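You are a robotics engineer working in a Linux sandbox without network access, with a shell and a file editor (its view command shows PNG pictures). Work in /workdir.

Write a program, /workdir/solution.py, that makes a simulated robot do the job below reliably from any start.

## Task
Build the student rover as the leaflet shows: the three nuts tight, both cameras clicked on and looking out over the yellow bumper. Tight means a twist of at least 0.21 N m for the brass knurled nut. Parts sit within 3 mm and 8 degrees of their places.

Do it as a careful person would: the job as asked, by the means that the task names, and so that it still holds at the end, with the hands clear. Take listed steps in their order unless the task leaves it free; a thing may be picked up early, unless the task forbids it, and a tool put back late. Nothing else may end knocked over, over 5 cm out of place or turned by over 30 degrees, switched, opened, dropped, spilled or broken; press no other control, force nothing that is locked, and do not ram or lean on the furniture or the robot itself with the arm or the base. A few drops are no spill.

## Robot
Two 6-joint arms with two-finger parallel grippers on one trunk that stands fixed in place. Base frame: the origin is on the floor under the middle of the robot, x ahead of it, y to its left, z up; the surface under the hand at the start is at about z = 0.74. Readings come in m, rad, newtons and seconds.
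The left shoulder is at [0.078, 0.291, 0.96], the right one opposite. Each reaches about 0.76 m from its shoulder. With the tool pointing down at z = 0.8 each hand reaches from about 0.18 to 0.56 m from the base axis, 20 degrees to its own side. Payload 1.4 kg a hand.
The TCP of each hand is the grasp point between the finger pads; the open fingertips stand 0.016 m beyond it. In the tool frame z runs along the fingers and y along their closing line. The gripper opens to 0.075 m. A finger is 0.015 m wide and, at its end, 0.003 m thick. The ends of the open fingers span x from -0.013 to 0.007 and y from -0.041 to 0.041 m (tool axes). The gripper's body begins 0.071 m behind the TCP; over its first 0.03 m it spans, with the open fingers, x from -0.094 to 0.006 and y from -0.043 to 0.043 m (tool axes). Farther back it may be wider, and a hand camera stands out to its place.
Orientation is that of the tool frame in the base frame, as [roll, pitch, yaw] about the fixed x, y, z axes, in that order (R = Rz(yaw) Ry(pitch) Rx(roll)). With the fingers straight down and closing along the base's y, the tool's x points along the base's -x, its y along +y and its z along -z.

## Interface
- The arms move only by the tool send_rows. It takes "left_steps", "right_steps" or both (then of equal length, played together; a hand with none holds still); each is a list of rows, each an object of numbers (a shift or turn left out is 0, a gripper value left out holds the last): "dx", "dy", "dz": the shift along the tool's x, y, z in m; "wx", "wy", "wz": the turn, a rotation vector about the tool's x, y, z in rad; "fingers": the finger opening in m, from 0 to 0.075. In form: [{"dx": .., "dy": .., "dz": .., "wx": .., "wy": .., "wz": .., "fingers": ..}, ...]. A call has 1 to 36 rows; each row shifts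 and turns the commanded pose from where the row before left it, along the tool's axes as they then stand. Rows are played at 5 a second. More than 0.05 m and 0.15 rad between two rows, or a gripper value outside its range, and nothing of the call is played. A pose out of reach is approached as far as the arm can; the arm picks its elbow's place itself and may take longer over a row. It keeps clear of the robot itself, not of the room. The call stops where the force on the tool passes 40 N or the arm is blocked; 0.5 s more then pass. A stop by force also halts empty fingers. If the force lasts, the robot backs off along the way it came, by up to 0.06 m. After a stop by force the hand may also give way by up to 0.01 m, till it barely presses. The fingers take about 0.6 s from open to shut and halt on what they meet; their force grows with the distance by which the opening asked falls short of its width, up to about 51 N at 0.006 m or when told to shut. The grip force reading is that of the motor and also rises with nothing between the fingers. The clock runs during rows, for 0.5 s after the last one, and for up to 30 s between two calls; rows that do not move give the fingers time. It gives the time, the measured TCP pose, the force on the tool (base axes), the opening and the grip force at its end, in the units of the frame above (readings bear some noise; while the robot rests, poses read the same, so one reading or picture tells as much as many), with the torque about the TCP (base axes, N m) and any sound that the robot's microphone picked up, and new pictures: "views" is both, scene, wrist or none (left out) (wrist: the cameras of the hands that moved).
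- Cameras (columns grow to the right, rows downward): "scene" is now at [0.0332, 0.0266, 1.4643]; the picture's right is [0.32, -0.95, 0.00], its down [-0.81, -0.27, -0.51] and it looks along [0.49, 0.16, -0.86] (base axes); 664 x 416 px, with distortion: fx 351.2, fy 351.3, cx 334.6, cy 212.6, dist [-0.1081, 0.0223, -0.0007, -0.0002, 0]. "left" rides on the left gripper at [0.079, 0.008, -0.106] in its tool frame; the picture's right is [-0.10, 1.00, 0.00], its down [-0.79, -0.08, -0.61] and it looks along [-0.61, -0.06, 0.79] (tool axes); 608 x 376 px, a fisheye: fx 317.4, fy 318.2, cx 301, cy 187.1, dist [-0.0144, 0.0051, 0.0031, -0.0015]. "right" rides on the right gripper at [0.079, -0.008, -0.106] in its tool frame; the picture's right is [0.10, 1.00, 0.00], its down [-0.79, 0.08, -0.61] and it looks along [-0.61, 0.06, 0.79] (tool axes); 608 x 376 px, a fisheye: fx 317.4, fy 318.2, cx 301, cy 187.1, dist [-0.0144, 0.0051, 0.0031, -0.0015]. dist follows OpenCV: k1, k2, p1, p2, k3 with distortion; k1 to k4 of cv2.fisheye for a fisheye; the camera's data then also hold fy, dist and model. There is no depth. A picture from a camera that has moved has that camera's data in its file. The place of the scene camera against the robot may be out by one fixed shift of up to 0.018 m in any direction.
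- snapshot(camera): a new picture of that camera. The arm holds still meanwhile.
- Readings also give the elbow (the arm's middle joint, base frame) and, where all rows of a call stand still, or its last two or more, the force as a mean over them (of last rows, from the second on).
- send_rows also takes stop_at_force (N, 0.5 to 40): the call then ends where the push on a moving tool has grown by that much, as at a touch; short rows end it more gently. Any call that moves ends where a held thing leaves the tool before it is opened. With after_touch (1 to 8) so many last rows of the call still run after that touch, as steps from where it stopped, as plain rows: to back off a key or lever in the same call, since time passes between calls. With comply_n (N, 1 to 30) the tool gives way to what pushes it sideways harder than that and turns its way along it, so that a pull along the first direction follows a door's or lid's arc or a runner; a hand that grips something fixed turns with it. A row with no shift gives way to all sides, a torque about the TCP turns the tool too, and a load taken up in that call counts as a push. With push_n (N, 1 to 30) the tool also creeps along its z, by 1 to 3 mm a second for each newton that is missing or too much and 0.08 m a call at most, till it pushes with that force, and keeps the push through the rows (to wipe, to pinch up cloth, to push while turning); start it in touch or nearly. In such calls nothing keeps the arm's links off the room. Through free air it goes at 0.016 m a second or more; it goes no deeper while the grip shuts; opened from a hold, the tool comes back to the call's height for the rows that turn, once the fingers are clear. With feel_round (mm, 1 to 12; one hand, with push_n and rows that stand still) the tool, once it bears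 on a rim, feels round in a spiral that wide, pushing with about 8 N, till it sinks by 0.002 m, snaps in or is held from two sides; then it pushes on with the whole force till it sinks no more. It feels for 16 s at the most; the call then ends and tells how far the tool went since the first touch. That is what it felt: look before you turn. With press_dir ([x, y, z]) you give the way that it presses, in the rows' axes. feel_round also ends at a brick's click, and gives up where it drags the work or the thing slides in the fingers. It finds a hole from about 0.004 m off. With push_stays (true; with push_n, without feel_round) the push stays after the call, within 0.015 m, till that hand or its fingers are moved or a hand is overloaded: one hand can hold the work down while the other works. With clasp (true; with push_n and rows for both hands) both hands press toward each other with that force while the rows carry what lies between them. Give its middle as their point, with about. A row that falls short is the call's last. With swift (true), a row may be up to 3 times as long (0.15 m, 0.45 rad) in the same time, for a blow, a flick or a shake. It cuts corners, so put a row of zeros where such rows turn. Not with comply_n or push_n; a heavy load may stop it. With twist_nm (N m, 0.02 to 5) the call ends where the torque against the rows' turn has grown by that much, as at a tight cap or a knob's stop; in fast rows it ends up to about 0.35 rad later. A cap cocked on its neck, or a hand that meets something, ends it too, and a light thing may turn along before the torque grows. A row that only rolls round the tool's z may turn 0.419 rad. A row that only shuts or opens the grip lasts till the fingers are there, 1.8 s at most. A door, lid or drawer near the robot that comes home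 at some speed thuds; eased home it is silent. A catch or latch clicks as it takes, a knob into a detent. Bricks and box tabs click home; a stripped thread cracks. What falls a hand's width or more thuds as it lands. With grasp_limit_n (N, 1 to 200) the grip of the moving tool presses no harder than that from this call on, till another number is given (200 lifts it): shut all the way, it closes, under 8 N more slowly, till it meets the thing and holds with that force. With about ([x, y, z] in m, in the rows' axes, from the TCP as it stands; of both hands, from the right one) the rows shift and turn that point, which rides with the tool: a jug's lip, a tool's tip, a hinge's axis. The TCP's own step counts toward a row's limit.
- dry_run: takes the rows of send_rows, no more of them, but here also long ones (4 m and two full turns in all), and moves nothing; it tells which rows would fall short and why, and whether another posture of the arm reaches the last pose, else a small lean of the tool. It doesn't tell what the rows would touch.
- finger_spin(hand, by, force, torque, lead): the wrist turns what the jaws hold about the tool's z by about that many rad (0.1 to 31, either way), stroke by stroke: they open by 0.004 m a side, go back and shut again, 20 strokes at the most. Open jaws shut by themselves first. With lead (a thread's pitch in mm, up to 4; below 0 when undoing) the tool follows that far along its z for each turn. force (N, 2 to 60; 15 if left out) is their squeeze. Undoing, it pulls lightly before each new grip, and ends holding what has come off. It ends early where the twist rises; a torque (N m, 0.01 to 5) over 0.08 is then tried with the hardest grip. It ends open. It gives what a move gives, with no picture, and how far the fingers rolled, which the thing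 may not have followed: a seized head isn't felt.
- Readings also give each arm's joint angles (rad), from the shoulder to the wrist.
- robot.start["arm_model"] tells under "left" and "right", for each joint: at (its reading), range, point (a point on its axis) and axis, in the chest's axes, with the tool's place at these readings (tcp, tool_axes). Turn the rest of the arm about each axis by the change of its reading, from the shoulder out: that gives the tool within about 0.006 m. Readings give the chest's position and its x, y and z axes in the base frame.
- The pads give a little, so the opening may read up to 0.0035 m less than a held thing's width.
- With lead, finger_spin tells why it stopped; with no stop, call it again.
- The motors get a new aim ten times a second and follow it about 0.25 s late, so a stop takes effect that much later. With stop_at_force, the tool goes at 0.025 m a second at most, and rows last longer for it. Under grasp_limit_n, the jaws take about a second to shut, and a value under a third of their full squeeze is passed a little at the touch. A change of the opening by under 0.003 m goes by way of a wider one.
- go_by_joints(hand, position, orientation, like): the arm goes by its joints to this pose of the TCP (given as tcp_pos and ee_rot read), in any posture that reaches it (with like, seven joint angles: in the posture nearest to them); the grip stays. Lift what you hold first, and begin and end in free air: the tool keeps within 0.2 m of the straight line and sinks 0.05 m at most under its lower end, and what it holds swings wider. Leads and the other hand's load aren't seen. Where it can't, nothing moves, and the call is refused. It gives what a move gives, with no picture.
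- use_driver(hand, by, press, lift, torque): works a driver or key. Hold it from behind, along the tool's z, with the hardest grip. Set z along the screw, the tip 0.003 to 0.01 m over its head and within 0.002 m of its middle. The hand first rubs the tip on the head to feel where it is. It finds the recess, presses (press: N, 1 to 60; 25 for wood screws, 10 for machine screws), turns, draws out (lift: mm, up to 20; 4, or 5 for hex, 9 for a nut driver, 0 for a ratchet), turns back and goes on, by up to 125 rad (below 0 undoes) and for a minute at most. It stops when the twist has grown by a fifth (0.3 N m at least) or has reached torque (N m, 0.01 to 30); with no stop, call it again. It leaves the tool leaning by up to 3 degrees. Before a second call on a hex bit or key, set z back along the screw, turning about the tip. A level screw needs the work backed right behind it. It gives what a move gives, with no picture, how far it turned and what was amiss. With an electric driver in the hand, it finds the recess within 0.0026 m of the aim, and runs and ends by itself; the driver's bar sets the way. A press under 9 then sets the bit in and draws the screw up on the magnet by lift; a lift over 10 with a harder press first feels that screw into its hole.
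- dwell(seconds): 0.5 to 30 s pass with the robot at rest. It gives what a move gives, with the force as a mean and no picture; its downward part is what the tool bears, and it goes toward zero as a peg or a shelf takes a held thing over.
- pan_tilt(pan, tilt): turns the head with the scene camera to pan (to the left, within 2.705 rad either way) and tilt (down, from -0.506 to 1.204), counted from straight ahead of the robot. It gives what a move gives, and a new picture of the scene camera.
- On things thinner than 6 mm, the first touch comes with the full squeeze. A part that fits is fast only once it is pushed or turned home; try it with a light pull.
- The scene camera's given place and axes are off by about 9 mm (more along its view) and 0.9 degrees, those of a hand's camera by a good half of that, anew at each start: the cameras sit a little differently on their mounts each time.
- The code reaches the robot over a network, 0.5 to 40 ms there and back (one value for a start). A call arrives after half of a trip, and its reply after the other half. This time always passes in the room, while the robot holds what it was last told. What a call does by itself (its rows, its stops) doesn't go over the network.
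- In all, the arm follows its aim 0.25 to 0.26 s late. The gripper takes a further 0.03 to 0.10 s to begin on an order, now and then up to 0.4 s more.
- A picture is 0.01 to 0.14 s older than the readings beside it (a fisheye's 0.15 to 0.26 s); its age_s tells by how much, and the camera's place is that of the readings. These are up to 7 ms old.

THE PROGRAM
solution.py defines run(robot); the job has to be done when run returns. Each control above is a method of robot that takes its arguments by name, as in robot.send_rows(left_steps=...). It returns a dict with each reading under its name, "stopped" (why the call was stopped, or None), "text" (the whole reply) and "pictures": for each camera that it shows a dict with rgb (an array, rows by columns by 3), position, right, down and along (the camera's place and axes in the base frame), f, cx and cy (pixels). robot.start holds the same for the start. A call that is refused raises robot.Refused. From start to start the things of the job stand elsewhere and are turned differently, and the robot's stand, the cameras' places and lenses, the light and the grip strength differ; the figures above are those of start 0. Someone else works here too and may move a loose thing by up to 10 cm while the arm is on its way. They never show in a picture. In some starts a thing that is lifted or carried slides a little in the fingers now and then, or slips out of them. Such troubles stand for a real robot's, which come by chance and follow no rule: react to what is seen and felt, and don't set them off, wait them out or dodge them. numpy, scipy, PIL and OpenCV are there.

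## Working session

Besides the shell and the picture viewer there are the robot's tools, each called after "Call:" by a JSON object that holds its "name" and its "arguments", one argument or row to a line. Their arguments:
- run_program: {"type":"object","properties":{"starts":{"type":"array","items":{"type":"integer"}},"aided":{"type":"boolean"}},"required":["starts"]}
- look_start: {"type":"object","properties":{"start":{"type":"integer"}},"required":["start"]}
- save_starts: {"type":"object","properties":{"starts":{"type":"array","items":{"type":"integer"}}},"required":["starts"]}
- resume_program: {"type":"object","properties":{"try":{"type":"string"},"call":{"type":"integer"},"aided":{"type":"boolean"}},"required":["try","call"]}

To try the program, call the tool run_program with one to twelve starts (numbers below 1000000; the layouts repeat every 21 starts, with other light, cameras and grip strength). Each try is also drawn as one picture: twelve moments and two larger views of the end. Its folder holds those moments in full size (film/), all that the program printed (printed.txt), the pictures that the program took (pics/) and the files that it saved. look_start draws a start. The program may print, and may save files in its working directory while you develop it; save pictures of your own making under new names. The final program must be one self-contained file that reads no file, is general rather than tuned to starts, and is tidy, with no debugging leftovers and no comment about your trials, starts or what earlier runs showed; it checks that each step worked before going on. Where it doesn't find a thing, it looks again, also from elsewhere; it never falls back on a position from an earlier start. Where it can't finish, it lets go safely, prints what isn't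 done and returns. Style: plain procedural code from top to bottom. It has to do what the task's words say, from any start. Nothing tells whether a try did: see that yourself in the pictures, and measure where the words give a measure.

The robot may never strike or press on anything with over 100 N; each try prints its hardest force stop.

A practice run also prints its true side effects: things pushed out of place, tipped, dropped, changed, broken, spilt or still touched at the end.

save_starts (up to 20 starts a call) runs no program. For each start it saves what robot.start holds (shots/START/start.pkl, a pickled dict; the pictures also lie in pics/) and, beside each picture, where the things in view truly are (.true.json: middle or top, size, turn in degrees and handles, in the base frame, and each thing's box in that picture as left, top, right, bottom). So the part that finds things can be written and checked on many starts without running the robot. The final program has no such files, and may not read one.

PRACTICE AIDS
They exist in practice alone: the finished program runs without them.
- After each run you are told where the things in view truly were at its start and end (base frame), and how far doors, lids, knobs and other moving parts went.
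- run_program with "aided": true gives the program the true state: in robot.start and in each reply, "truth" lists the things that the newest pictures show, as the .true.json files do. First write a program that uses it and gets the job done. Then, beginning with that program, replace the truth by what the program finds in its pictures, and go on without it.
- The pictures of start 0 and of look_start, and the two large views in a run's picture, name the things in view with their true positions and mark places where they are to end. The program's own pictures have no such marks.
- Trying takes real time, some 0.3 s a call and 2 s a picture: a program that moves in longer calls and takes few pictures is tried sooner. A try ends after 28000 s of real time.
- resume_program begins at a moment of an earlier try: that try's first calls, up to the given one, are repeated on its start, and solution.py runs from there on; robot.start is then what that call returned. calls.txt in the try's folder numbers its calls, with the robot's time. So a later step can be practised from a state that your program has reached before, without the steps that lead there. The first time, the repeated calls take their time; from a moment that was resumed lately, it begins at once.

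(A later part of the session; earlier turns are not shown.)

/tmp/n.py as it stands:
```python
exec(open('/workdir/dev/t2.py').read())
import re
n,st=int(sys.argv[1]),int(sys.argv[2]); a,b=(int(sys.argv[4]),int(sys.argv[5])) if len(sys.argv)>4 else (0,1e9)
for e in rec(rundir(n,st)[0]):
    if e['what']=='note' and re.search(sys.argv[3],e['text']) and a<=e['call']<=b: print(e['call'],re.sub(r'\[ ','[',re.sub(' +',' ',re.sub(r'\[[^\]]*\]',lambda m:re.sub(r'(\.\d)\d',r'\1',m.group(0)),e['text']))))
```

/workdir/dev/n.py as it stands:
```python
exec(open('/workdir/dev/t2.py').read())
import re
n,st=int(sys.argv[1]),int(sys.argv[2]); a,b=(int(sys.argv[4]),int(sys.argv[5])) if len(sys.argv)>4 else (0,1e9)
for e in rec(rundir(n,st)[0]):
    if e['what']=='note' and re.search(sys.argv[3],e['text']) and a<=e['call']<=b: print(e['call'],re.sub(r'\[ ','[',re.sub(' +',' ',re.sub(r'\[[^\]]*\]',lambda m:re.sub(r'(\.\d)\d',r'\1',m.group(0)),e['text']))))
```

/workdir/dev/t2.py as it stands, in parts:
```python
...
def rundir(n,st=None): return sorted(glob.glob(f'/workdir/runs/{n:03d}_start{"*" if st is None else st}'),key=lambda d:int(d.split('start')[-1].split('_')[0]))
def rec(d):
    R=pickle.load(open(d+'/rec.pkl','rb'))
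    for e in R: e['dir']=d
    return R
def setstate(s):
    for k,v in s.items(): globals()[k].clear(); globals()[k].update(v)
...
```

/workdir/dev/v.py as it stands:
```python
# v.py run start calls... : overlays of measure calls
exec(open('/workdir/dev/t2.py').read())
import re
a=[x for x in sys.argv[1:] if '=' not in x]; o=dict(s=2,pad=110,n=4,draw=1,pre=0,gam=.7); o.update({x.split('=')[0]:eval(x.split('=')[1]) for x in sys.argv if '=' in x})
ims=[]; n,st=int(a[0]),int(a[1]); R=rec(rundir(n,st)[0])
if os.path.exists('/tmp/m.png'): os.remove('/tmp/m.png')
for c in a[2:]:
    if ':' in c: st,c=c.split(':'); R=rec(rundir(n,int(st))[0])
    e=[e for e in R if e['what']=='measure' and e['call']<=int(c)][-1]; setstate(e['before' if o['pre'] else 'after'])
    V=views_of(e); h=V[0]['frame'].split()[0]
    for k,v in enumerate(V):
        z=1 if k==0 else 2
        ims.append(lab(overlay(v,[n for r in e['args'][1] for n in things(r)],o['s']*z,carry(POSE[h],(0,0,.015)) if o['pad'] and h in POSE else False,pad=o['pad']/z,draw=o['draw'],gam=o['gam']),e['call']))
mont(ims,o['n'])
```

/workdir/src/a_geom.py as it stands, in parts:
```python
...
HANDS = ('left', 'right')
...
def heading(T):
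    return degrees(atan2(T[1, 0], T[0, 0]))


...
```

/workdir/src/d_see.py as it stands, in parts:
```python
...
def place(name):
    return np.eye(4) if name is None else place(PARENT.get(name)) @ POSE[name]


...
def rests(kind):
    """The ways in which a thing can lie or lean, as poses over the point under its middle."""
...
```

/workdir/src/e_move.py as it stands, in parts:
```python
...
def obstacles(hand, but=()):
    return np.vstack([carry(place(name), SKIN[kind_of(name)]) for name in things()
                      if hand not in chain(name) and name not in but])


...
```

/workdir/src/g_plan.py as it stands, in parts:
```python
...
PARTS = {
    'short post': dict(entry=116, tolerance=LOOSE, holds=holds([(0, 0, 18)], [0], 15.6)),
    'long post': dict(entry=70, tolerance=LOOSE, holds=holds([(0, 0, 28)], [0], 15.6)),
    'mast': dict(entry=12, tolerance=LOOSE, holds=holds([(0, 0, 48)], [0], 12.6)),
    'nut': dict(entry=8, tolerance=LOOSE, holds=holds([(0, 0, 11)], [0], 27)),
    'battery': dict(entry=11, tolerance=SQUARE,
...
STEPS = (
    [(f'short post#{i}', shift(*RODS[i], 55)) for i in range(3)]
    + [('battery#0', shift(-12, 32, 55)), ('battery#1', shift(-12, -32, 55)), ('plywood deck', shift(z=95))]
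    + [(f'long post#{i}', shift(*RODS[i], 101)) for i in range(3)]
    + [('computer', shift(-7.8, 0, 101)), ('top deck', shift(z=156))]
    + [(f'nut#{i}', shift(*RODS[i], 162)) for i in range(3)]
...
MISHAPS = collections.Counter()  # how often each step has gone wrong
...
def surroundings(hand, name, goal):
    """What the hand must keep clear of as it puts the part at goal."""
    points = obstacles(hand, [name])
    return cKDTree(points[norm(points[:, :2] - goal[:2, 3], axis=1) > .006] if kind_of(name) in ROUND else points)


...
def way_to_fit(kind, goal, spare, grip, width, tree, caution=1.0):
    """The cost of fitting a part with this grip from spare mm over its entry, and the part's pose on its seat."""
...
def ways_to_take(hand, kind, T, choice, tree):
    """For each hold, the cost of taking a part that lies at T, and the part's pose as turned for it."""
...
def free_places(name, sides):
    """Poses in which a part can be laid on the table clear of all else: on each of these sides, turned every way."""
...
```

```bash
cd /workdir && for s in 113 117 120; do echo == $s; python3 dev/n.py 24 $s 'DROP |SEEK|REFIND|PLAN|inspect' | tail -16 | cut -c1-150; done
```

```text
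== 113
500 REFIND black camera True False [-6.2 13.6]
500 REFIND computer True True [-0.3 -0.1]
515 SEEK computer [0.3 0.0] 3 True 231.65 0.75 [387.6 38.2 740.3] 0.44
518 inspect computer right camera 18.72 0.73 60.16
528 REFIND computer True True [-0.2 -0.7]
543 SEEK computer [0.3 0.0] 3 True 223.74 0.73 [387.6 38.0 740.2] 0.49
546 inspect computer right camera 19.29 0.75 60.13
556 REFIND computer True True [-0.1 -0.7]
571 SEEK computer [0.3 0.0] 3 True 235.92 0.75 [387.6 38.0 740.0] 0.48
574 inspect computer right camera 19.95 0.74 60.04
584 REFIND computer True True [-0.3 -0.8]
599 SEEK computer [0.3 0.0] 3 True 232.44 0.75 [387.6 38.2 740.2] 0.41
602 inspect computer right camera 18.47 0.73 60.17
612 REFIND computer True True [-5.7 2.1]
627 SEEK computer [0.3 0.0] 3 True 234.13 0.75 [387.5 38.3 740.2] 0.36
630 inspect computer right camera 18.96 0.77 60.04
== 117
823 DROP computer [420.4 -113.4 774.7]
834 REFIND computer True True [-2.4 -10.1]
847 SEEK computer [0.4 -0.1] 3 True 255.19 0.78 [416.0 -123.2 740.2] 0.65
850 inspect computer left camera 20.52 0.76 -34.25
860 REFIND computer True True [0.2 -0.4]
873 SEEK computer [0.4 -0.1] 3 True 248.87 0.77 [415.6 -123.4 740.4] 0.88
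876 inspect computer left camera 21.0 0.75 -34.28
886 REFIND computer True True [0.6 -0.7]
899 SEEK computer [0.4 -0.1] 3 True 226.67 0.74 [415.7 -123.2 740.3] 1.0
902 inspect computer left camera 18.58 0.73 -34.27
912 REFIND computer True True [0.5 -0.6]
925 SEEK computer [0.4 -0.1] 3 True 244.83 0.76 [415.4 -123.3 740.2] 0.93
928 inspect computer left camera 21.4 0.75 -34.47
938 REFIND computer True True [0.8 -0.5 ]
951 SEEK computer [0.4 -0.1] 3 True 237.16 0.75 [415.3 -123.3 740.2] 1.13
954 inspect computer left camera 20.25 0.74 -34.46
== 120
1042 DROP black camera [361.4 43.7 768.7]
1053 REFIND black camera True True [-2.9 -1.1]
1064 SEEK black camera [0.3 0.0] 3 True 118.02 0.74 [360.4 44.2 739.9] 1.53
1067 inspect black camera right camera 31.96 0.88 -96.81
1077 REFIND black camera True True [-0.4 -0.5]
1088 SEEK black camera [0.3 0.0] 3 True 116.27 0.74 [360.0 43.9 740.2] 1.21
1091 inspect black camera right camera 30.89 0.91 -96.67
1101 REFIND black camera True True [-0.4 -0.4]
1112 SEEK black camera [0.3 0.0] 3 True 121.67 0.73 [360.1 44.0 739.9 ] 1.62
1115 inspect black camera right camera 31.15 0.88 -96.92
1125 REFIND black camera True True [-0.4 -0.6]
1136 SEEK black camera [0.3 0.0] 3 True 117.21 0.74 [360.0 43.9 740.1] 1.37
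1139 inspect black camera right camera 29.7 0.89 -96.76
1149 REFIND black camera True True [-0.3 -0.5]
1160 SEEK black camera [0.3 0.0] 3 True 118.98 0.74 [359.9 43.8 740.2] 1.46
1163 inspect black camera right camera 29.33 0.89 -96.77
```

```bash
cd /workdir && ls runs/024_start113/film; python3 - <<'E'
import cv2,glob,numpy as np
ims=[]
for s in (113,117,119,120):
    f=sorted(glob.glob(f'runs/024_start{s}/pics/*_scene.png'),key=lambda f:int(f.split('/')[-1].split('_')[0]))[-1]
    im=cv2.imread(f); ims.append(cv2.resize(im[140:330,250:520],None,fx=2.4,fy=2.4,interpolation=cv2.INTER_CUBIC))
cv2.imwrite('/tmp/m.png',np.vstack([np.hstack(ims[:2]),np.hstack(ims[2:])]))
E
```

```text
00_0s.png
01_54s.png
02_77s.png
03_130s.png
04_180s.png
05_291s.png
06_408s.png
07_558s.png
08_714s.png
09_890s.png
10_1041s.png
11_1151s.png
```

View /tmp/m.png

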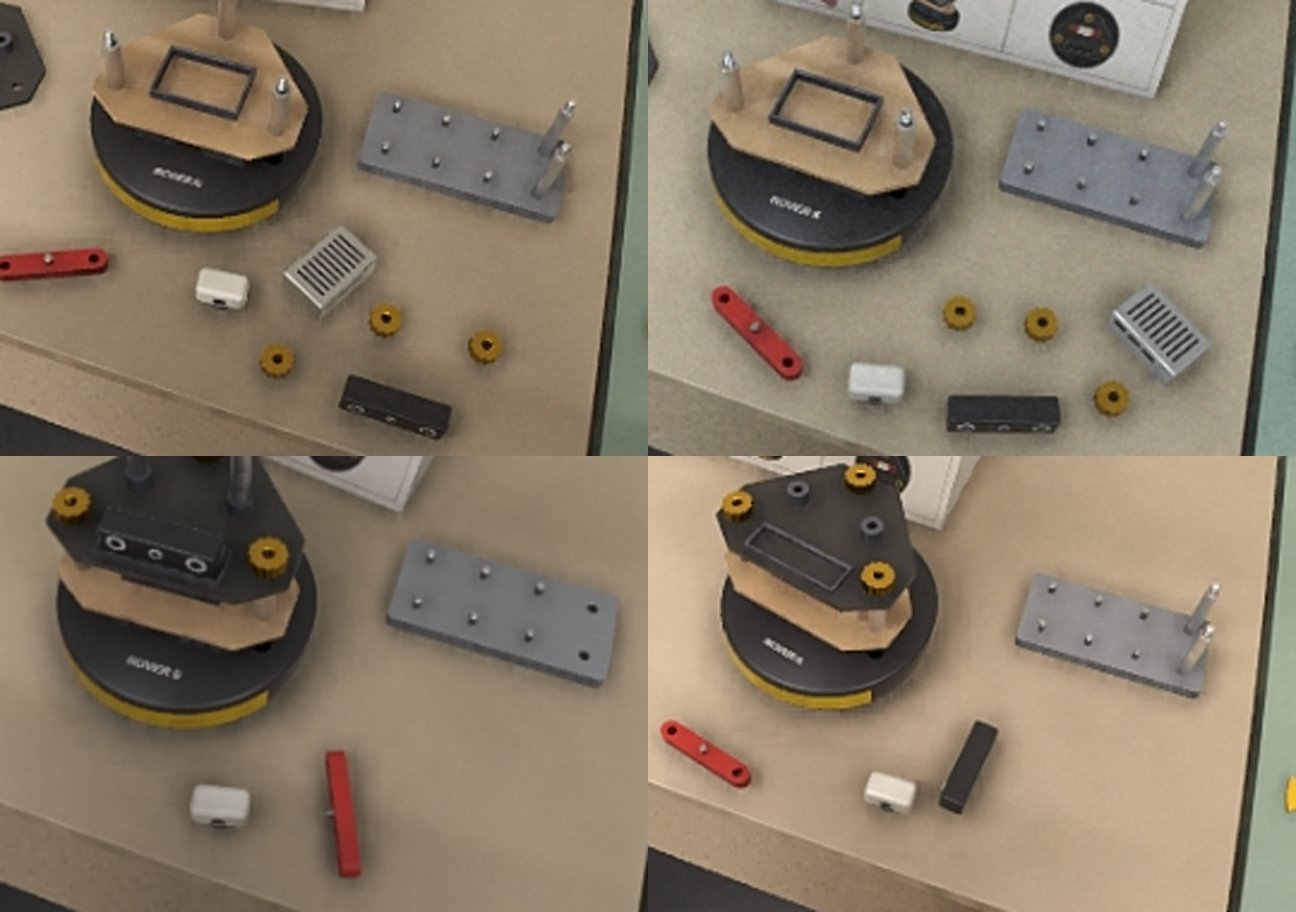

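```bash
cd /workdir && cat > /tmp/q.py <<'E'
import sys; sys.argv[0]='n.py'
exec(open('/workdir/dev/t2.py').read())
for st,name in ((113,'computer'),(117,'computer'),(120,'black camera')):
    R=rec(rundir(24,st)[0]); setstate([e for e in R if e['what']=='check'][-1]['state']); MISHAPS.clear()
    kind=name; start=place(name); seat=dict(STEPS)[name]; goal=place('base')@seat
    ch=PARTS[kind]['holds']; trees=[cKDTree(obstacles(h,[name])) for h in HANDS]
    fitting=np.array([way_to_fit(kind,goal,12,g,w,surroundings('left',name,goal))[0] for _,g,w in ch])
    print(st,np.isfinite(fitting).sum(),fitting.min(), rests(kind)[0][:3,3])
    for T in [start]+free_places(name,rests(kind)[:1]):
        c=[np.array([c for c,_ in ways_to_take(h,kind,T,ch,t)]) for h,t in zip(HANDS,trees)]
        if np.isfinite(c).any() or T is start: print('  ',T[:3,3],round(heading(T)),[round(x.min(),1) for x in c],round((c[0]+fitting).min(),1))
E
python3 /tmp/q.py | sed 's/np.float64//g'
```

```text
113 54 0.6958873273146025 [0. 0. 0.]
   [0.39 0.04 0.74] 60 [(0.2), (0.4)] 0.9
   [0.43 0.02 0.74] 0 [(1.0), (0.5)] 2.2
   [0.41 0.04 0.74] 30 [(0.2), (0.5)] 1.0
   [0.39 0.04 0.74] 60 [(0.2), (0.4)] 1.0
   [0.39 0.04 0.74] 90 [(0.7), (0.7)] 1.6
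   [0.43 0.02 0.74] 120 [(0.7), (0.4)] 1.8
   [0.41 0.04 0.74] 150 [(0.5), (0.3)] 1.8
   [0.43 0.02 0.74] 180 [(1.0), (0.5)] 2.7
   [0.41 0.04 0.74] -150 [(0.2), (0.5)] 1.3
   [0.39 0.04 0.74] -120 [(0.2), (0.4)] 1.2
   [0.39 0.04 0.74] -90 [(0.7), (0.7)] 2.5
   [0.43 0.02 0.74] -60 [(0.7), (0.4)] 1.7
   [0.41 0.04 0.74] -30 [(0.5), (0.3)] 2.5
   [0.43 0.02 0.74] 0 [(1.0), (0.5)] 2.2
   [0.41 0.04 0.74] 30 [(0.2), (0.5)] 1.0
   [0.39 0.04 0.74] 60 [(0.2), (0.4)] 1.0
   [0.37 0.04 0.74] 90 [(0.6), (0.6)] 1.4
   [0.43 0.02 0.74] 120 [(0.7), (0.4)] 1.8
   [0.41 0.04 0.74] 150 [(0.5), (0.3)] 1.8
   [0.43 0.02 0.74] 180 [(1.0), (0.5)] 2.7
   [0.41 0.04 0.74] -150 [(0.2), (0.5)] 1.3
   [0.39 0.04 0.74] -120 [(0.2), (0.4)] 1.2
   [0.37 0.04 0.74] -90 [(0.6), (0.6)] 2.1
   [0.43 0.02 0.74] -60 [(0.7), (0.4)] 1.7
   [0.41 0.04 0.74] -30 [(0.5), (0.3)] 2.5
   [0.39 0.34 0.74] 0 [(0.4), (inf)] 1.3
   [0.39 0.34 0.74] 30 [(0.5), (inf)] 1.3
   [0.39 0.34 0.74] 60 [(0.4), (inf)] 1.2
   [0.39 0.34 0.74] 90 [(0.3), (inf)] 1.3
   [0.39 0.34 0.74] 120 [(0.2), (inf)] 0.9
   [0.39 0.34 0.74] 150 [(0.3), (inf)] 1.0
   [0.39 0.34 0.74] 180 [(0.4), (inf)] 1.1
   [0.39 0.34 0.74] -150 [(0.5), (inf)] 1.8
   [0.39 0.34 0.74] -120 [(0.4), (inf)] 1.9
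   [0.39 0.34 0.74] -90 [(0.3), (inf)] 2.2
   [0.39 0.34 0.74] -60 [(0.2), (inf)] 1.2
   [0.39 0.34 0.74] -30 [(0.3), (inf)] 1.3
117 58 0.6062006269154063 [0. 0. 0.]
   [ 0.42 -0.12  0.74] -34 [(inf), (0.2)] inf
   [0.45 0.02 0.74] 0 [(1.3), (0.5)] 4.1
   [0.33 0.32 0.74] 30 [(0.5), (inf)] 1.2
   [0.45 0.02 0.74] 60 [(0.2), (0.5)] 0.8
   [0.33 0.32 0.74] 90 [(0.2), (inf)] 1.0
   [0.45 0.02 0.74] 120 [(0.7), (0.4)] 1.8
   [0.33 0.32 0.74] 150 [(0.3), (1.0)] 0.9
   [0.45 0.02 0.74] 180 [(1.3), (0.5)] 4.2
   [0.33 0.32 0.74] -150 [(0.5), (inf)] 1.3
   [0.45 0.02 0.74] -120 [(0.2), (0.5)] 0.9
   [0.45 0.04 0.74] -90 [(3.5), (3.6)] inf
   [0.33 0.32 0.74] -60 [(0.2), (inf)] 0.9
   [0.33 0.32 0.74] -30 [(0.3), (1.0)] 0.9
   [0.45 0.02 0.74] 0 [(1.3), (0.5)] 4.1
   [0.45 0.   0.74] 30 [(0.3), (0.5)] 1.0
   [0.45 0.02 0.74] 60 [(0.2), (0.5)] 0.8
   [ 0.43 -0.1   0.74] 90 [(0.5), (0.2)] 1.5
   [0.45 0.02 0.74] 120 [(0.7), (0.4)] 1.8
   [ 0.43 -0.1   0.74] 150 [(1.2), (0.2)] 3.7
   [0.45 0.02 0.74] 180 [(1.3), (0.5)] 4.2
   [0.45 0.   0.74] -150 [(0.3), (0.5)] 1.1
   [0.45 0.02 0.74] -120 [(0.2), (0.5)] 0.9
   [0.45 0.04 0.74] -90 [(3.5), (3.6)] inf
   [ 0.43 -0.1   0.74] -60 [(1.6), (0.2)] inf
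   [ 0.43 -0.1   0.74] -30 [(1.2), (0.2)] 2.9
   [0.37 0.34 0.74] 0 [(0.4), (inf)] 1.0
   [0.37 0.34 0.74] 30 [(0.5), (inf)] 1.5
   [0.37 0.34 0.74] 60 [(0.4), (inf)] 1.3
   [0.37 0.34 0.74] 90 [(0.4), (inf)] 1.4
   [0.37 0.34 0.74] 120 [(0.3), (inf)] 0.9
   [0.37 0.34 0.74] 150 [(0.3), (inf)] 0.9
   [0.37 0.34 0.74] 180 [(0.4), (inf)] 1.0
   [0.37 0.34 0.74] -150 [(0.5), (inf)] 1.5
   [0.37 0.34 0.74] -120 [(0.4), (inf)] 1.5
   [0.37 0.34 0.74] -90 [(0.4), (inf)] 1.9
   [0.37 0.34 0.74] -60 [(0.3), (inf)] 0.9
   [0.37 0.34 0.74] -30 [(0.3), (inf)] 1.0
120 36 0.6020101439166239 [0. 0. 0.]
   [0.36 0.04 0.74] -97 [(0.3), (0.4)] 0.9
   [0.39 0.06 0.74] 0 [(0.5), (0.6)] 1.3
   [0.39 0.06 0.74] 30 [(0.2), (0.7)] 0.8
   [0.39 0.06 0.74] 60 [(0.1), (0.4)] 0.8
   [0.39 0.06 0.74] 90 [(0.2), (0.4)] 0.9
   [0.39 0.06 0.74] 120 [(0.8), (0.4)] 1.6
   [0.39 0.06 0.74] 150 [(0.6), (0.4)] 1.6
   [0.39 0.06 0.74] 180 [(0.5), (0.6)] 1.5
   [0.39 0.06 0.74] -150 [(0.2), (0.7)] 0.8
   [0.39 0.06 0.74] -120 [(0.1), (0.4)] 0.8
   [0.39 0.06 0.74] -90 [(0.2), (0.4)] 0.9
   [0.39 0.06 0.74] -60 [(0.8), (0.4)] 1.5
   [0.39 0.06 0.74] -30 [(0.6), (0.4)] 1.4
   [0.35 0.   0.74] 0 [(0.3), (0.3)] 0.9
   [0.35 0.   0.74] 30 [(0.2), (0.4)] 0.8
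   [0.35 0.   0.74] 60 [(0.2), (0.4)] 0.8
   [0.35 0.   0.74] 90 [(0.3), (0.3)] 0.9
   [0.35 0.   0.74] 120 [(0.4), (0.2)] 1.0
   [0.35 0.   0.74] 150 [(0.4), (0.2)] 1.0
   [0.35 0.   0.74] 180 [(0.3), (0.3)] 0.9
   [0.35 0.   0.74] -150 [(0.2), (0.4)] 0.8
   [0.35 0.   0.74] -120 [(0.2), (0.4)] 0.8
   [0.35 0.   0.74] -90 [(0.3), (0.3)] 0.9
   [0.35 0.   0.74] -60 [(0.4), (0.2)] 1.0
   [0.35 0.   0.74] -30 [(0.4), (0.2)] 1.0
   [0.37 0.38 0.74] 0 [(0.4), (inf)] 1.0
   [0.37 0.38 0.74] 30 [(0.6), (inf)] 1.5
   [0.37 0.38 0.74] 60 [(0.5), (inf)] 1.8
   [0.37 0.38 0.74] 90 [(0.4), (inf)] 1.3
   [0.37 0.38 0.74] 120 [(0.2), (inf)] 0.8
   [0.37 0.38 0.74] 150 [(0.3), (inf)] 0.9
   [0.37 0.38 0.74] 180 [(0.4), (inf)] 1.0
   [0.37 0.38 0.74] -150 [(0.6), (inf)] 1.4
   [0.37 0.38 0.74] -120 [(0.5), (inf)] 1.5
   [0.37 0.38 0.74] -90 [(0.4), (inf)] 1.4
   [0.37 0.38 0.74] -60 [(0.2), (inf)] 0.8
   [0.37 0.38 0.74] -30 [(0.3), (inf)] 0.9
```

```bash
cd /workdir && python3 dev/n.py 24 119 'DROP |SEEK|REFIND|PLAN|inspect|pick look|gripped|TROUBLE|at grip' 1290 1500 | cut -c1-150; python3 dev/n.py 24 115 'DROP |SEEK|REFIND|PLAN|inspect|pick look|gripped|TROUBLE|at grip|CHECK' 620 1500 | cut -c1-150
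```

```text
1293 REFIND crossbar False True [-405.4 -244.4]
1308 SEEK crossbar [0.4 0.2] 3 False 5.47 0.55 [564.4 213.8 846.7] 96.24
1319 SEEK crossbar [0.3 0.2] 3 True 33.96 0.66 [407.7 245.4 938.4] 174.09
1319 PLAN crossbar 8.53 left 20 l174 p60 y-73 p-25 y60 to l90 0.35 0.37
1322 pick look crossbar 0.34 0.62 [-0.0 0.1 2.5 -11.1 -22.4 1.2]
1325 pick look crossbar 0.34 0.66 [-1.1 -1.0 1.7 -12.1 -19.2 -0.8]
1326 at grip [0.4 -0.4 0.5 -2.1 -7.6 -2.3]
1329 gripped 19.4 52.6 0.52 [-0.0 -1.6 -1.8 91.2 28.5 3.9]
1337 PLAN crossbar 4.07 left 20 l90 p50 y60 rel40
1340 pick look crossbar 0.1 0.1 [-0.3 -0.2 -0.1 -17.4 -2.8 -1.3]
1340 TROUBLE crossbar the crossbar is not where it was ['fetch', 'pick', 'approach']
1350 REFIND crossbar True True [-2.1 2.9]
1361 SEEK crossbar [0.3 0.3] 3 True 115.42 0.76 [343.8 363.7 751.2] 90.41
1361 PLAN crossbar 9.32 left 14 l90 p39 y-14 p-50 y-240 to l90 0.36 0.36
1364 pick look crossbar 0.8 0.8 [1.3 -1.9 1.2 -8.6 -14.1 -5.3]
1366 pick look crossbar 0.79 0.79 [1.2 -3.3 1.1 -12.5 -15.8 -9.0]
1367 at grip [0.4 -0.2 -0.1 6.2 -7.8 0.4]
1370 gripped 13.3 53.0 0.42 [1.5 -0.2 -2.5 -22.3 0.5 -10.2]
1378 PLAN crossbar 5.2 left 20 l90 p50 y30 rel40
1382 pick look crossbar 0.05 0.05 [0.1 -1.7 2.1 -7.7 -11.9 -3.5]
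1382 TROUBLE crossbar the crossbar is not where it was ['fetch', 'pick', 'approach']
1392 REFIND crossbar True True [-0.8 -7.7]
1403 SEEK crossbar [0.3 0.3] 3 True 149.28 0.78 [362.9 348.1 749.4] 88.3
1403 PLAN crossbar 9.89 left 14 l88 p45 y-59 p-45 y-150 to l90 0.37 0.03
1406 pick look crossbar 0.64 0.64 [0.9 -3.8 1.2 -17.5 -17.0 -1.9]
1409 pick look crossbar 0.59 0.59 [0.9 -3.6 1.1 -15.9 -18.6 -1.1]
1410 at grip [-0.4 -0.4 -0.5 1.8 -1.8 -1.9 ]
1413 gripped 21.1 52.3 0.48 [-0.4 -1.4 0.3 -57.9 -8.7 -47.7 ]
1413 TROUBLE crossbar the fingers missed the crossbar ['fetch', 'pick']
1423 REFIND crossbar True True [-2.5 -1.0]
1434 SEEK crossbar [0.3 0.3] 3 True 134.54 0.77 [365.9 350.8 750.1 ] 88.54
1434 PLAN crossbar 9.29 left 14 l89 p-35 y-240 p55 y30 to l90 0.37 0.03
1437 pick look crossbar 0.75 0.75 [-0.1 -1.4 -1.6 -0.9 -0.3 -4.5]
1441 pick look crossbar 0.73 0.73 [0.1 -1.0 -3.1 -0.7 -0.3 -1.3]
1446 at grip [0.1 -0.0 0.4 3.4 -1.5 3.7]
1449 gripped 13.4 53.0 0.48 [-0.3 -0.2 -1.6 -0.6 -1.8 7.9]
1458 PLAN crossbar 4.4 left 20 l90 p50 y-60 rel40
1461 pick look crossbar 0.15 0.15 [0.6 0. 0.3 10.1 -13.0 -0.1]
1461 TROUBLE crossbar the crossbar is not where it was ['fetch', 'pick', 'approach']
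1471 REFIND crossbar True True [-40.0 -16.7]
1482 SEEK crossbar [0.3 0.0] 3 True 119.22 0.73 [332.9 29.4 750.5] 91.47
1482 PLAN crossbar 9.55 right 14 l91 p39 y26 p-50 y-60 to l90 0.38 0.04
1485 pick look crossbar 0.62 0.62 [1.5 -2.3 0.4 9.9 -1.5 0.9]
1487 pick look crossbar 0.62 0.62 [1.3 -2.9 -0.0 7.6 -1.4 0.8]
1488 at grip [-0.2 -0.4 -0.6 -3.0 1.7 3.1]
1491 gripped 22.4 52.2 0.26 [1.4 -1.9 -1.1 -19.5 8.9 -20.3]
1491 TROUBLE crossbar the fingers missed the crossbar ['fetch', 'pick']
622 pick look top deck 0.83 0.83 [0.5 -1.2 -0.5 1.0 -1.2 -1.1]
625 pick look top deck 0.8 0.8 [0.4 -1.1 -0.5 0.8 -3.1 -1.3]
630 at grip [1.5 0.0 0.0 3.9 1.9 0.9]
633 gripped 19.0 58.4 0.77 [-1.0 -0.2 0.6 -2.3 3.5 -1.2 ]
634 CHECK picked top deck cpu 211 real 1459
670 CHECK put top deck cpu 215 real 1531
670 PLAN nut#0 1.81 left 27 l0 p20 y-41 rel20
673 pick look nut#0 0.63 0.63 [0.9 -0.1 0.7 -0.8 -1.4 2.9]
675 pick look nut#0 0.61 0.61 [0.3 -0.5 1.5 -0.6 0.0 4.3]
677 at grip [0.5 0.0 0.3 0.3 0.9 -0.3]
680 gripped 26.3 58.2 0.6 [0.1 -0.1 0.8 -8.3 5.7 -11.9]
681 CHECK picked nut#0 cpu 218 real 1550
682 DROP nut#0 [372. 16.9 826.3]
683 TROUBLE nut#0 dropped on purpose ['insert', 'travel', 'steer']
693 REFIND nut#0 True True [-28.3 27.3]
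708 SEEK nut#0 [0.3 0.0] 3 True 30.65 0.62 [342.9 46.5 755.9] 178.88
708 PLAN nut#0 10.54 right 27 l179 p46 y15 p-33 y-210 to l102 0.38 0.02
711 pick look nut#0 0.42 0.42 [1.3 -2.1 -0.8 2.1 0.7 2.0]
713 pick look nut#0 0.41 0.41 [1.5 -2.7 -1.1 1.9 -0.4 2.3]
716 at grip [-0.6 0.0 1.0 1.9 -1.8 4.8]
719 gripped 26.5 57.9 0.17 [-0.6 0.3 -1.7 -5. -3.7 -1.0]
729 PLAN nut#0 5.62 left 27 l90 p5 y-30 p5 y90 to l90 0.37 0.35
732 pick look nut#0 0.58 0.58 [-0.3 0.3 0.5 -0.6 -2.4 -1.5]
736 pick look nut#0 0.56 0.56 [-1.1 0.3 0.3 1.6 3.9 -1.4 ]
740 at grip [0.0 -0.2 0.8 -0.4 1.5 -3.4]
743 gripped 26.3 57.7 0.27 [-0.6 0.0 -0.7 0.4 0.6 -1.7]
751 PLAN nut#0 3.53 left 27 l90 p-35 y90 rel55
754 pick look nut#0 0.49 0.49 [-0.1 0.2 -1.2 -4.0 7.1 -2.2]
757 pick look nut#0 0.5 0.5 [-0.3 0.5 -1.0 -0.9 6.3 -1.2]
758 at grip [-0.4 -0.2 -0.4 4.9 0.8 -5.7]
761 gripped 26.3 58.4 0.38 [0.2 -0.2 1.2 -1.2 -6.4 1.3]
762 CHECK picked nut#0 cpu 291 real 1806
810 TROUBLE nut#0 the nut is not where it was ['tighten']
820 REFIND nut#0 False True [-522.9 -196.8 ]
835 SEEK nut#0 [0.5 0.2 ] 3 True 33.52 0.64 [523.3 196.7 908.6] 0.52
838 pick look nut#0 0.55 0.75 [-0.0 0.4 -0.2 -0.6 -4.6 0.4]
842 pick look nut#0 0.54 0.73 [0.2 -1.0 0.2 -0.6 -3.8 -0.3]
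845 at grip [-0.4 0.0 -0.9 -0.8 0.6 -0.9]
990 PLAN nut#1 1.02 left 27 l0 p10 y-38 rel10
993 pick look nut#1 0.53 0.53 [1.0 -0.3 0.6 -2.3 -0.6 1.2 ]
996 pick look nut#1 0.53 0.53 [-0.2 -0.4 0.1 0.9 -1.1 -3.2]
997 at grip [-0.0 -0.2 -0.8 -2.1 -1.2 0.9]
1000 gripped 26.2 58.3 0.53 [-1.2 -0.1 0.8 0.3 -0.4 -4.0]
1001 CHECK picked nut#1 cpu 318 real 2688
1002 TROUBLE nut#1 the left arm stopped: stopped in row 10 (left hand): the held thing left the tool; the commanded pose is now the measured one ['ins
1012 REFIND nut#1 True True [-3.3 197.0]
1023 SEEK nut#1 [0.3 0.2] 3 True 37.18 0.64 [348.2 279.3 757.0] 176.68
1023 PLAN nut#1 10.5 left 27 l177 p-30 y75 p48 y-60 to l102 0.33 0.09
1026 pick look nut#1 0.66 0.66 [0.9 1.7 -0.6 -5.5 4.2 -1.1]
1029 pick look nut#1 0.59 0.59 [0.6 0.2 -0.6 -7.6 2.5 -3.1]
1034 at grip [-0.6 -0.4 0.4 5.4 2.6 -15.4]
1037 gripped 26.5 58.1 0.5 [0.7 -0.0 -0.4 -13.9 2.6 14.9]
1046 PLAN nut#1 5.64 left 27 l90 p-0 y-60 p0 y90 to l90 0.37 0.35
1049 pick look nut#1 0.42 0.42 [0.2 -0.0 -0.0 -3.7 -1.7 1.2]
1052 pick look nut#1 0.4 0.4 [0.3 -0.1 -0.2 -2.7 -1.7 0.8]
1057 at grip [0.8 -0.4 1.3 -0.8 -0.9 2.5]
1060 gripped 26.0 58.0 0.26 [-1.4 0.0 -1.3 0.4 -0.4 -3.9]
1069 PLAN nut#1 3.54 left 27 l90 p-35 y90 rel55
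1072 pick look nut#1 0.49 0.49 [-0.4 -0.4 -1.2 -4.8 7.7 -3.3]
1075 pick look nut#1 0.49 0.49 [-0.3 -0.0 -1.1 -2.5 6.6 -1.9]
1078 at grip [-0.0 0.2 0.2 0.6 -0.1 -3.2]
1081 gripped 26.5 57.5 0.47 [-0.3 0.0 -0.3 4.6 -5.3 -6.6]
1082 CHECK picked nut#1 cpu 399 real 2958
1134 TROUBLE nut#1 the nut is not where it was ['tighten']
1144 REFIND nut#1 False True [-439.5 -277.7]
1159 SEEK nut#1 [0.4 0.2] 3 True 22.15 0.67 [439.2 276.7 917.9] 178.5
1159 TROUBLE nut#1 the left arm cannot reach [0.4 0.2 0.9] ['approach', 'travel']
1166 REFIND nut#1 False True [-439.2 -276.7]
1181 SEEK nut#1 [0.4 0.2] 3 True 22.08 0.67 [439.4 276.2 918.0] 178.74
1181 TROUBLE nut#1 the left arm cannot reach [0.4 0.2 0.9] ['approach', 'travel']
1188 REFIND nut#1 False True [-439.4 -276.2]
1203 SEEK nut#1 [0.4 0.2] 3 True 24.86 0.68 [439.4 276.4 918.1] 179.06
1203 TROUBLE nut#1 the left arm cannot reach [0.4 0.2 0.9] ['approach', 'travel']
1210 REFIND nut#1 False True [-439.4 -276.4]
1225 SEEK nut#1 [0.4 0.2] 3 True 24.53 0.62 [439.9 276.5 898.2] 2.18
1228 pick look nut#1 0.52 0.76 [0.2 0.0 0.2 -0.8 -1.4 1.6]
1231 pick look nut#1 0.51 0.76 [0.1 -0.3 0.0 -0.0 0.3 1. ]
1236 at grip [-3.5 0.4 7.3 -0.7 3.6 -3.7]
1315 TROUBLE nut#1 the nut is not where it was ['tighten']
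1324 CHECK end cpu 442 real 3667
```

```bash
cd /workdir && python3 dev/n.py 24 121 'DROP |SEEK|PLAN|gripped|TROUBLE|ENGAGE|SEATED|draw|insert' 440 700 | cut -c1-150; echo; python3 dev/n.py 24 117 'DROP |SEEK|PLAN|gripped|TROUBLE|ENGAGE|SEATED|draw|insert' 270 800 | cut -c1-150
```

```text
479 ENGAGE long post#1 [-0.6 -0.1 -16.7 ] [-0.1, -0.4, 3.3]
486 SEATED long post#1 0.8 [-0.2 0.1 -0.3] [-0.1 -0.0 0.0]
488 PLAN long post#2 1.25 left 16 l0 p45 y-40 rel45
501 gripped 14.8 58.6 0.68 [-1.6 -0.1 0.0 -4.0 -3.0 -3.4]
502 insert 0.58
503 DROP long post#2 [494.1 115.7 917.1]
504 TROUBLE long post#2 dropped on purpose ['insert', 'travel', 'steer']
525 SEEK long post#2 [0.4 0.1] 3 True 59.49 0.74 [442.9 61.0 747.9] 90.96
525 PLAN long post#2 2.89 left 16 l91 p-24 y-130 rel65
535 gripped 14.8 59.0 0.78 [1.4 -0.0 -0.1 -3.3 -6.2 2.0]
536 insert 1.18
560 ENGAGE long post#2 [-1.2 0.2 -15.1] [-0.2, 0.1, 3.0]
567 SEATED long post#2 0.29 [-0.4 -0.7 -0.5] [0.6 -0.0 0.0]
571 SEATED long post#2 0.26 [-0.2 0.1 1.0] [-0.2 -0.1 0. ]
571 TROUBLE long post#2 the long post does not sit in its place ['check_seat']
599 SEEK long post#2 [0.4 0.1] 3 True 19.72 0.65 [413.0 162.4 848.3] 91.12
599 PLAN long post#2 4.15 left 16 l91 p59 y-8 rel30
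612 gripped 14.8 58.6 0.51 [0.4 -0.1 0.9 -38.5 -23.9 -19.3]
613 insert 0.93
660 TROUBLE long post#2 the left arm stopped: out of reach ['insert', 'enter', 'steer', 'g', 'steer', 'play', 'check_stop']
662 draw off 9.19
668 TROUBLE long post#2 the right arm stopped: out of reach ['park_both', 'park', 'travel', 'steer', 'g', 'steer', 'play', 'check_stop']
670 draw off 9.76
675 TROUBLE long post#2 the right arm stopped: out of reach ['withdraw', 'steer', 'g', 'steer', 'play', 'check_stop']
677 TROUBLE long post#2 the left arm stopped: out of reach ['draw_off', 'withdraw', 'steer', 'g', 'steer', 'play', 'check_stop']

273 SEATED battery#1 0.78 [-0.1 -0.4 0.5] [0.1 0.3 0.4]
273 PLAN plywood deck 2.28 left 55 l0 p5 y-269 rel5
288 gripped 54.1 52.4 0.68 [1.7 0.0 -0.3 1.1 2.8 5.4]
289 insert 1.56
319 ENGAGE plywood deck [-1.1 0.3 -17.2] [1.1, 1.1, 0.9]
325 SEATED plywood deck 0.7 [-0.4 0.4 -0.0] [0.0 0.2 -0.1]
325 PLAN long post#0 1.14 left 16 l0 p35 y-9 rel35
339 gripped 15.0 51.6 0.63 [-0.4 0.0 -0.0 -1.8 -7.8 -3.2]
340 insert 0.41
341 DROP long post#0 [588.3 21.4 830.5]
342 TROUBLE long post#0 dropped on purpose ['insert', 'travel', 'steer']
365 SEEK long post#0 [0.5 0.0] 3 True 33.7 0.73 [493.9 53.0 748.1] 90.95
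365 PLAN long post#0 5.63 left 16 l91 p38 y-3 rel50
378 gripped 14.7 52.3 0.69 [-0.5 0.1 -2.9 -0.5 10.3 -2.4]
379 insert 1.63
413 ENGAGE long post#0 [0.1 -0.1 -10.0] [-0.2, -0.6, 2.1]
420 SEATED long post#0 0.68 [0.0 -0.3 -0.1] [-0. -0.0 -0.0]
422 PLAN long post#1 1.09 left 16 l0 p40 y-29 rel40
440 gripped 15.0 52.1 0.57 [-2.3 0.0 0.5 5.2 -1.3 -1.8]
441 insert 0.49
442 DROP long post#1 [571.7 90.1 912.9]
443 TROUBLE long post#1 dropped on purpose ['insert', 'travel', 'steer']
468 SEEK long post#1 [0.5 0.0] 3 True 24.4 0.62 [554.4 100.6 803.0] 90.22
468 PLAN long post#1 5.42 left 16 l90 p15 y-42 p15 y30 to l90 0.35 0.33
482 gripped 14.7 52.1 0.5 [0.3 0.3 0.0 -1.6 -2.2 -3.2]
490 PLAN long post#1 2.72 left 16 l90 p-20 y29 rel70
501 gripped 15.0 52.3 0.63 [1.4 0.1 -0.4 0.1 -20.4 -1.1]
502 insert 1.64
508 TROUBLE long post#1 the rover is not where it was ['insert', 'enter', 'line_up']
510 draw off 12.44
541 SEEK long post#1 [0.3 0.3] 3 True 38.44 0.61 [349.5 323.3 736.4] 91.8
541 PLAN long post#1 7.67 left 16 l92 p3 y30 p5 y60 to l90 0.38 0.36
554 gripped 15.0 52.2 0.49 [3.4 2.2 -9.1 -8.1 12.5 -20.1]
562 PLAN long post#1 2.72 left 16 l90 p-25 y60 rel65
571 gripped 15.0 51.7 0.71 [-0.4 -0.1 -0.3 -0.8 1.5 -0.3]
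572 insert 1.12
620 ENGAGE long post#1 [5.0 0.2 -1.3] [-1.6, -0.7, 4.4]
621 draw off 12.85
671 ENGAGE long post#1 [5.3 0.4 -1.2] [-0.9, -0.5, 5.8]
672 draw off 13.73
687 ENGAGE long post#1 [7.1 2.1 0.4] [0.3, 1.4, 6.0]
688 draw off 13.24
689 TROUBLE long post#1 the long post did not go in ['insert']
691 draw off 12.73
722 SEEK long post#1 [0.3 0.3] 3 True 31.86 0.56 [343.8 327.5 754.1] 88.46
722 PLAN long post#1 2.21 left 16 l88 p-28 y32 rel60
735 gripped 15.0 51.6 0.56 [-1.5 -0.8 0.3 -10.6 -6.9 22.2]
736 insert 1.03
766 ENGAGE long post#1 [-0.0 0.3 -14.4] [0.2, -0.1, 2.5]
773 SEATED long post#1 0.83 [0.6 0.0 0.1] [-0.0 -0.3 0.0]
775 PLAN long post#2 1.27 left 16 l0 p45 y-29 rel45
787 gripped 15.2 51.8 0.6 [2.7 0.8 -2.1 15.0 -50.9 -10.0]
788 insert 0.69
798 ENGAGE long post#2 [-0.5 0.2 -12.8] [0.5, 0.1, 2.8]
```

```bash
cd /workdir && python3 dev/v.py 24 121 560 571 612 117:508 554 620 pad=0 s=1 n=3 && python3 -c "
import cv2; im=cv2.imread('/tmp/m.png'); print(im.shape)"; sed -i 's/z=1 if k==0 else 2/z=1 if k==0 or not o["pad"] else 2/' dev/v.py;  python3 dev/v.py 24 121 560 571 612 117:508 554 620 pad=0 s=1 n=3
```

```text
(3008, 3648, 3)
```

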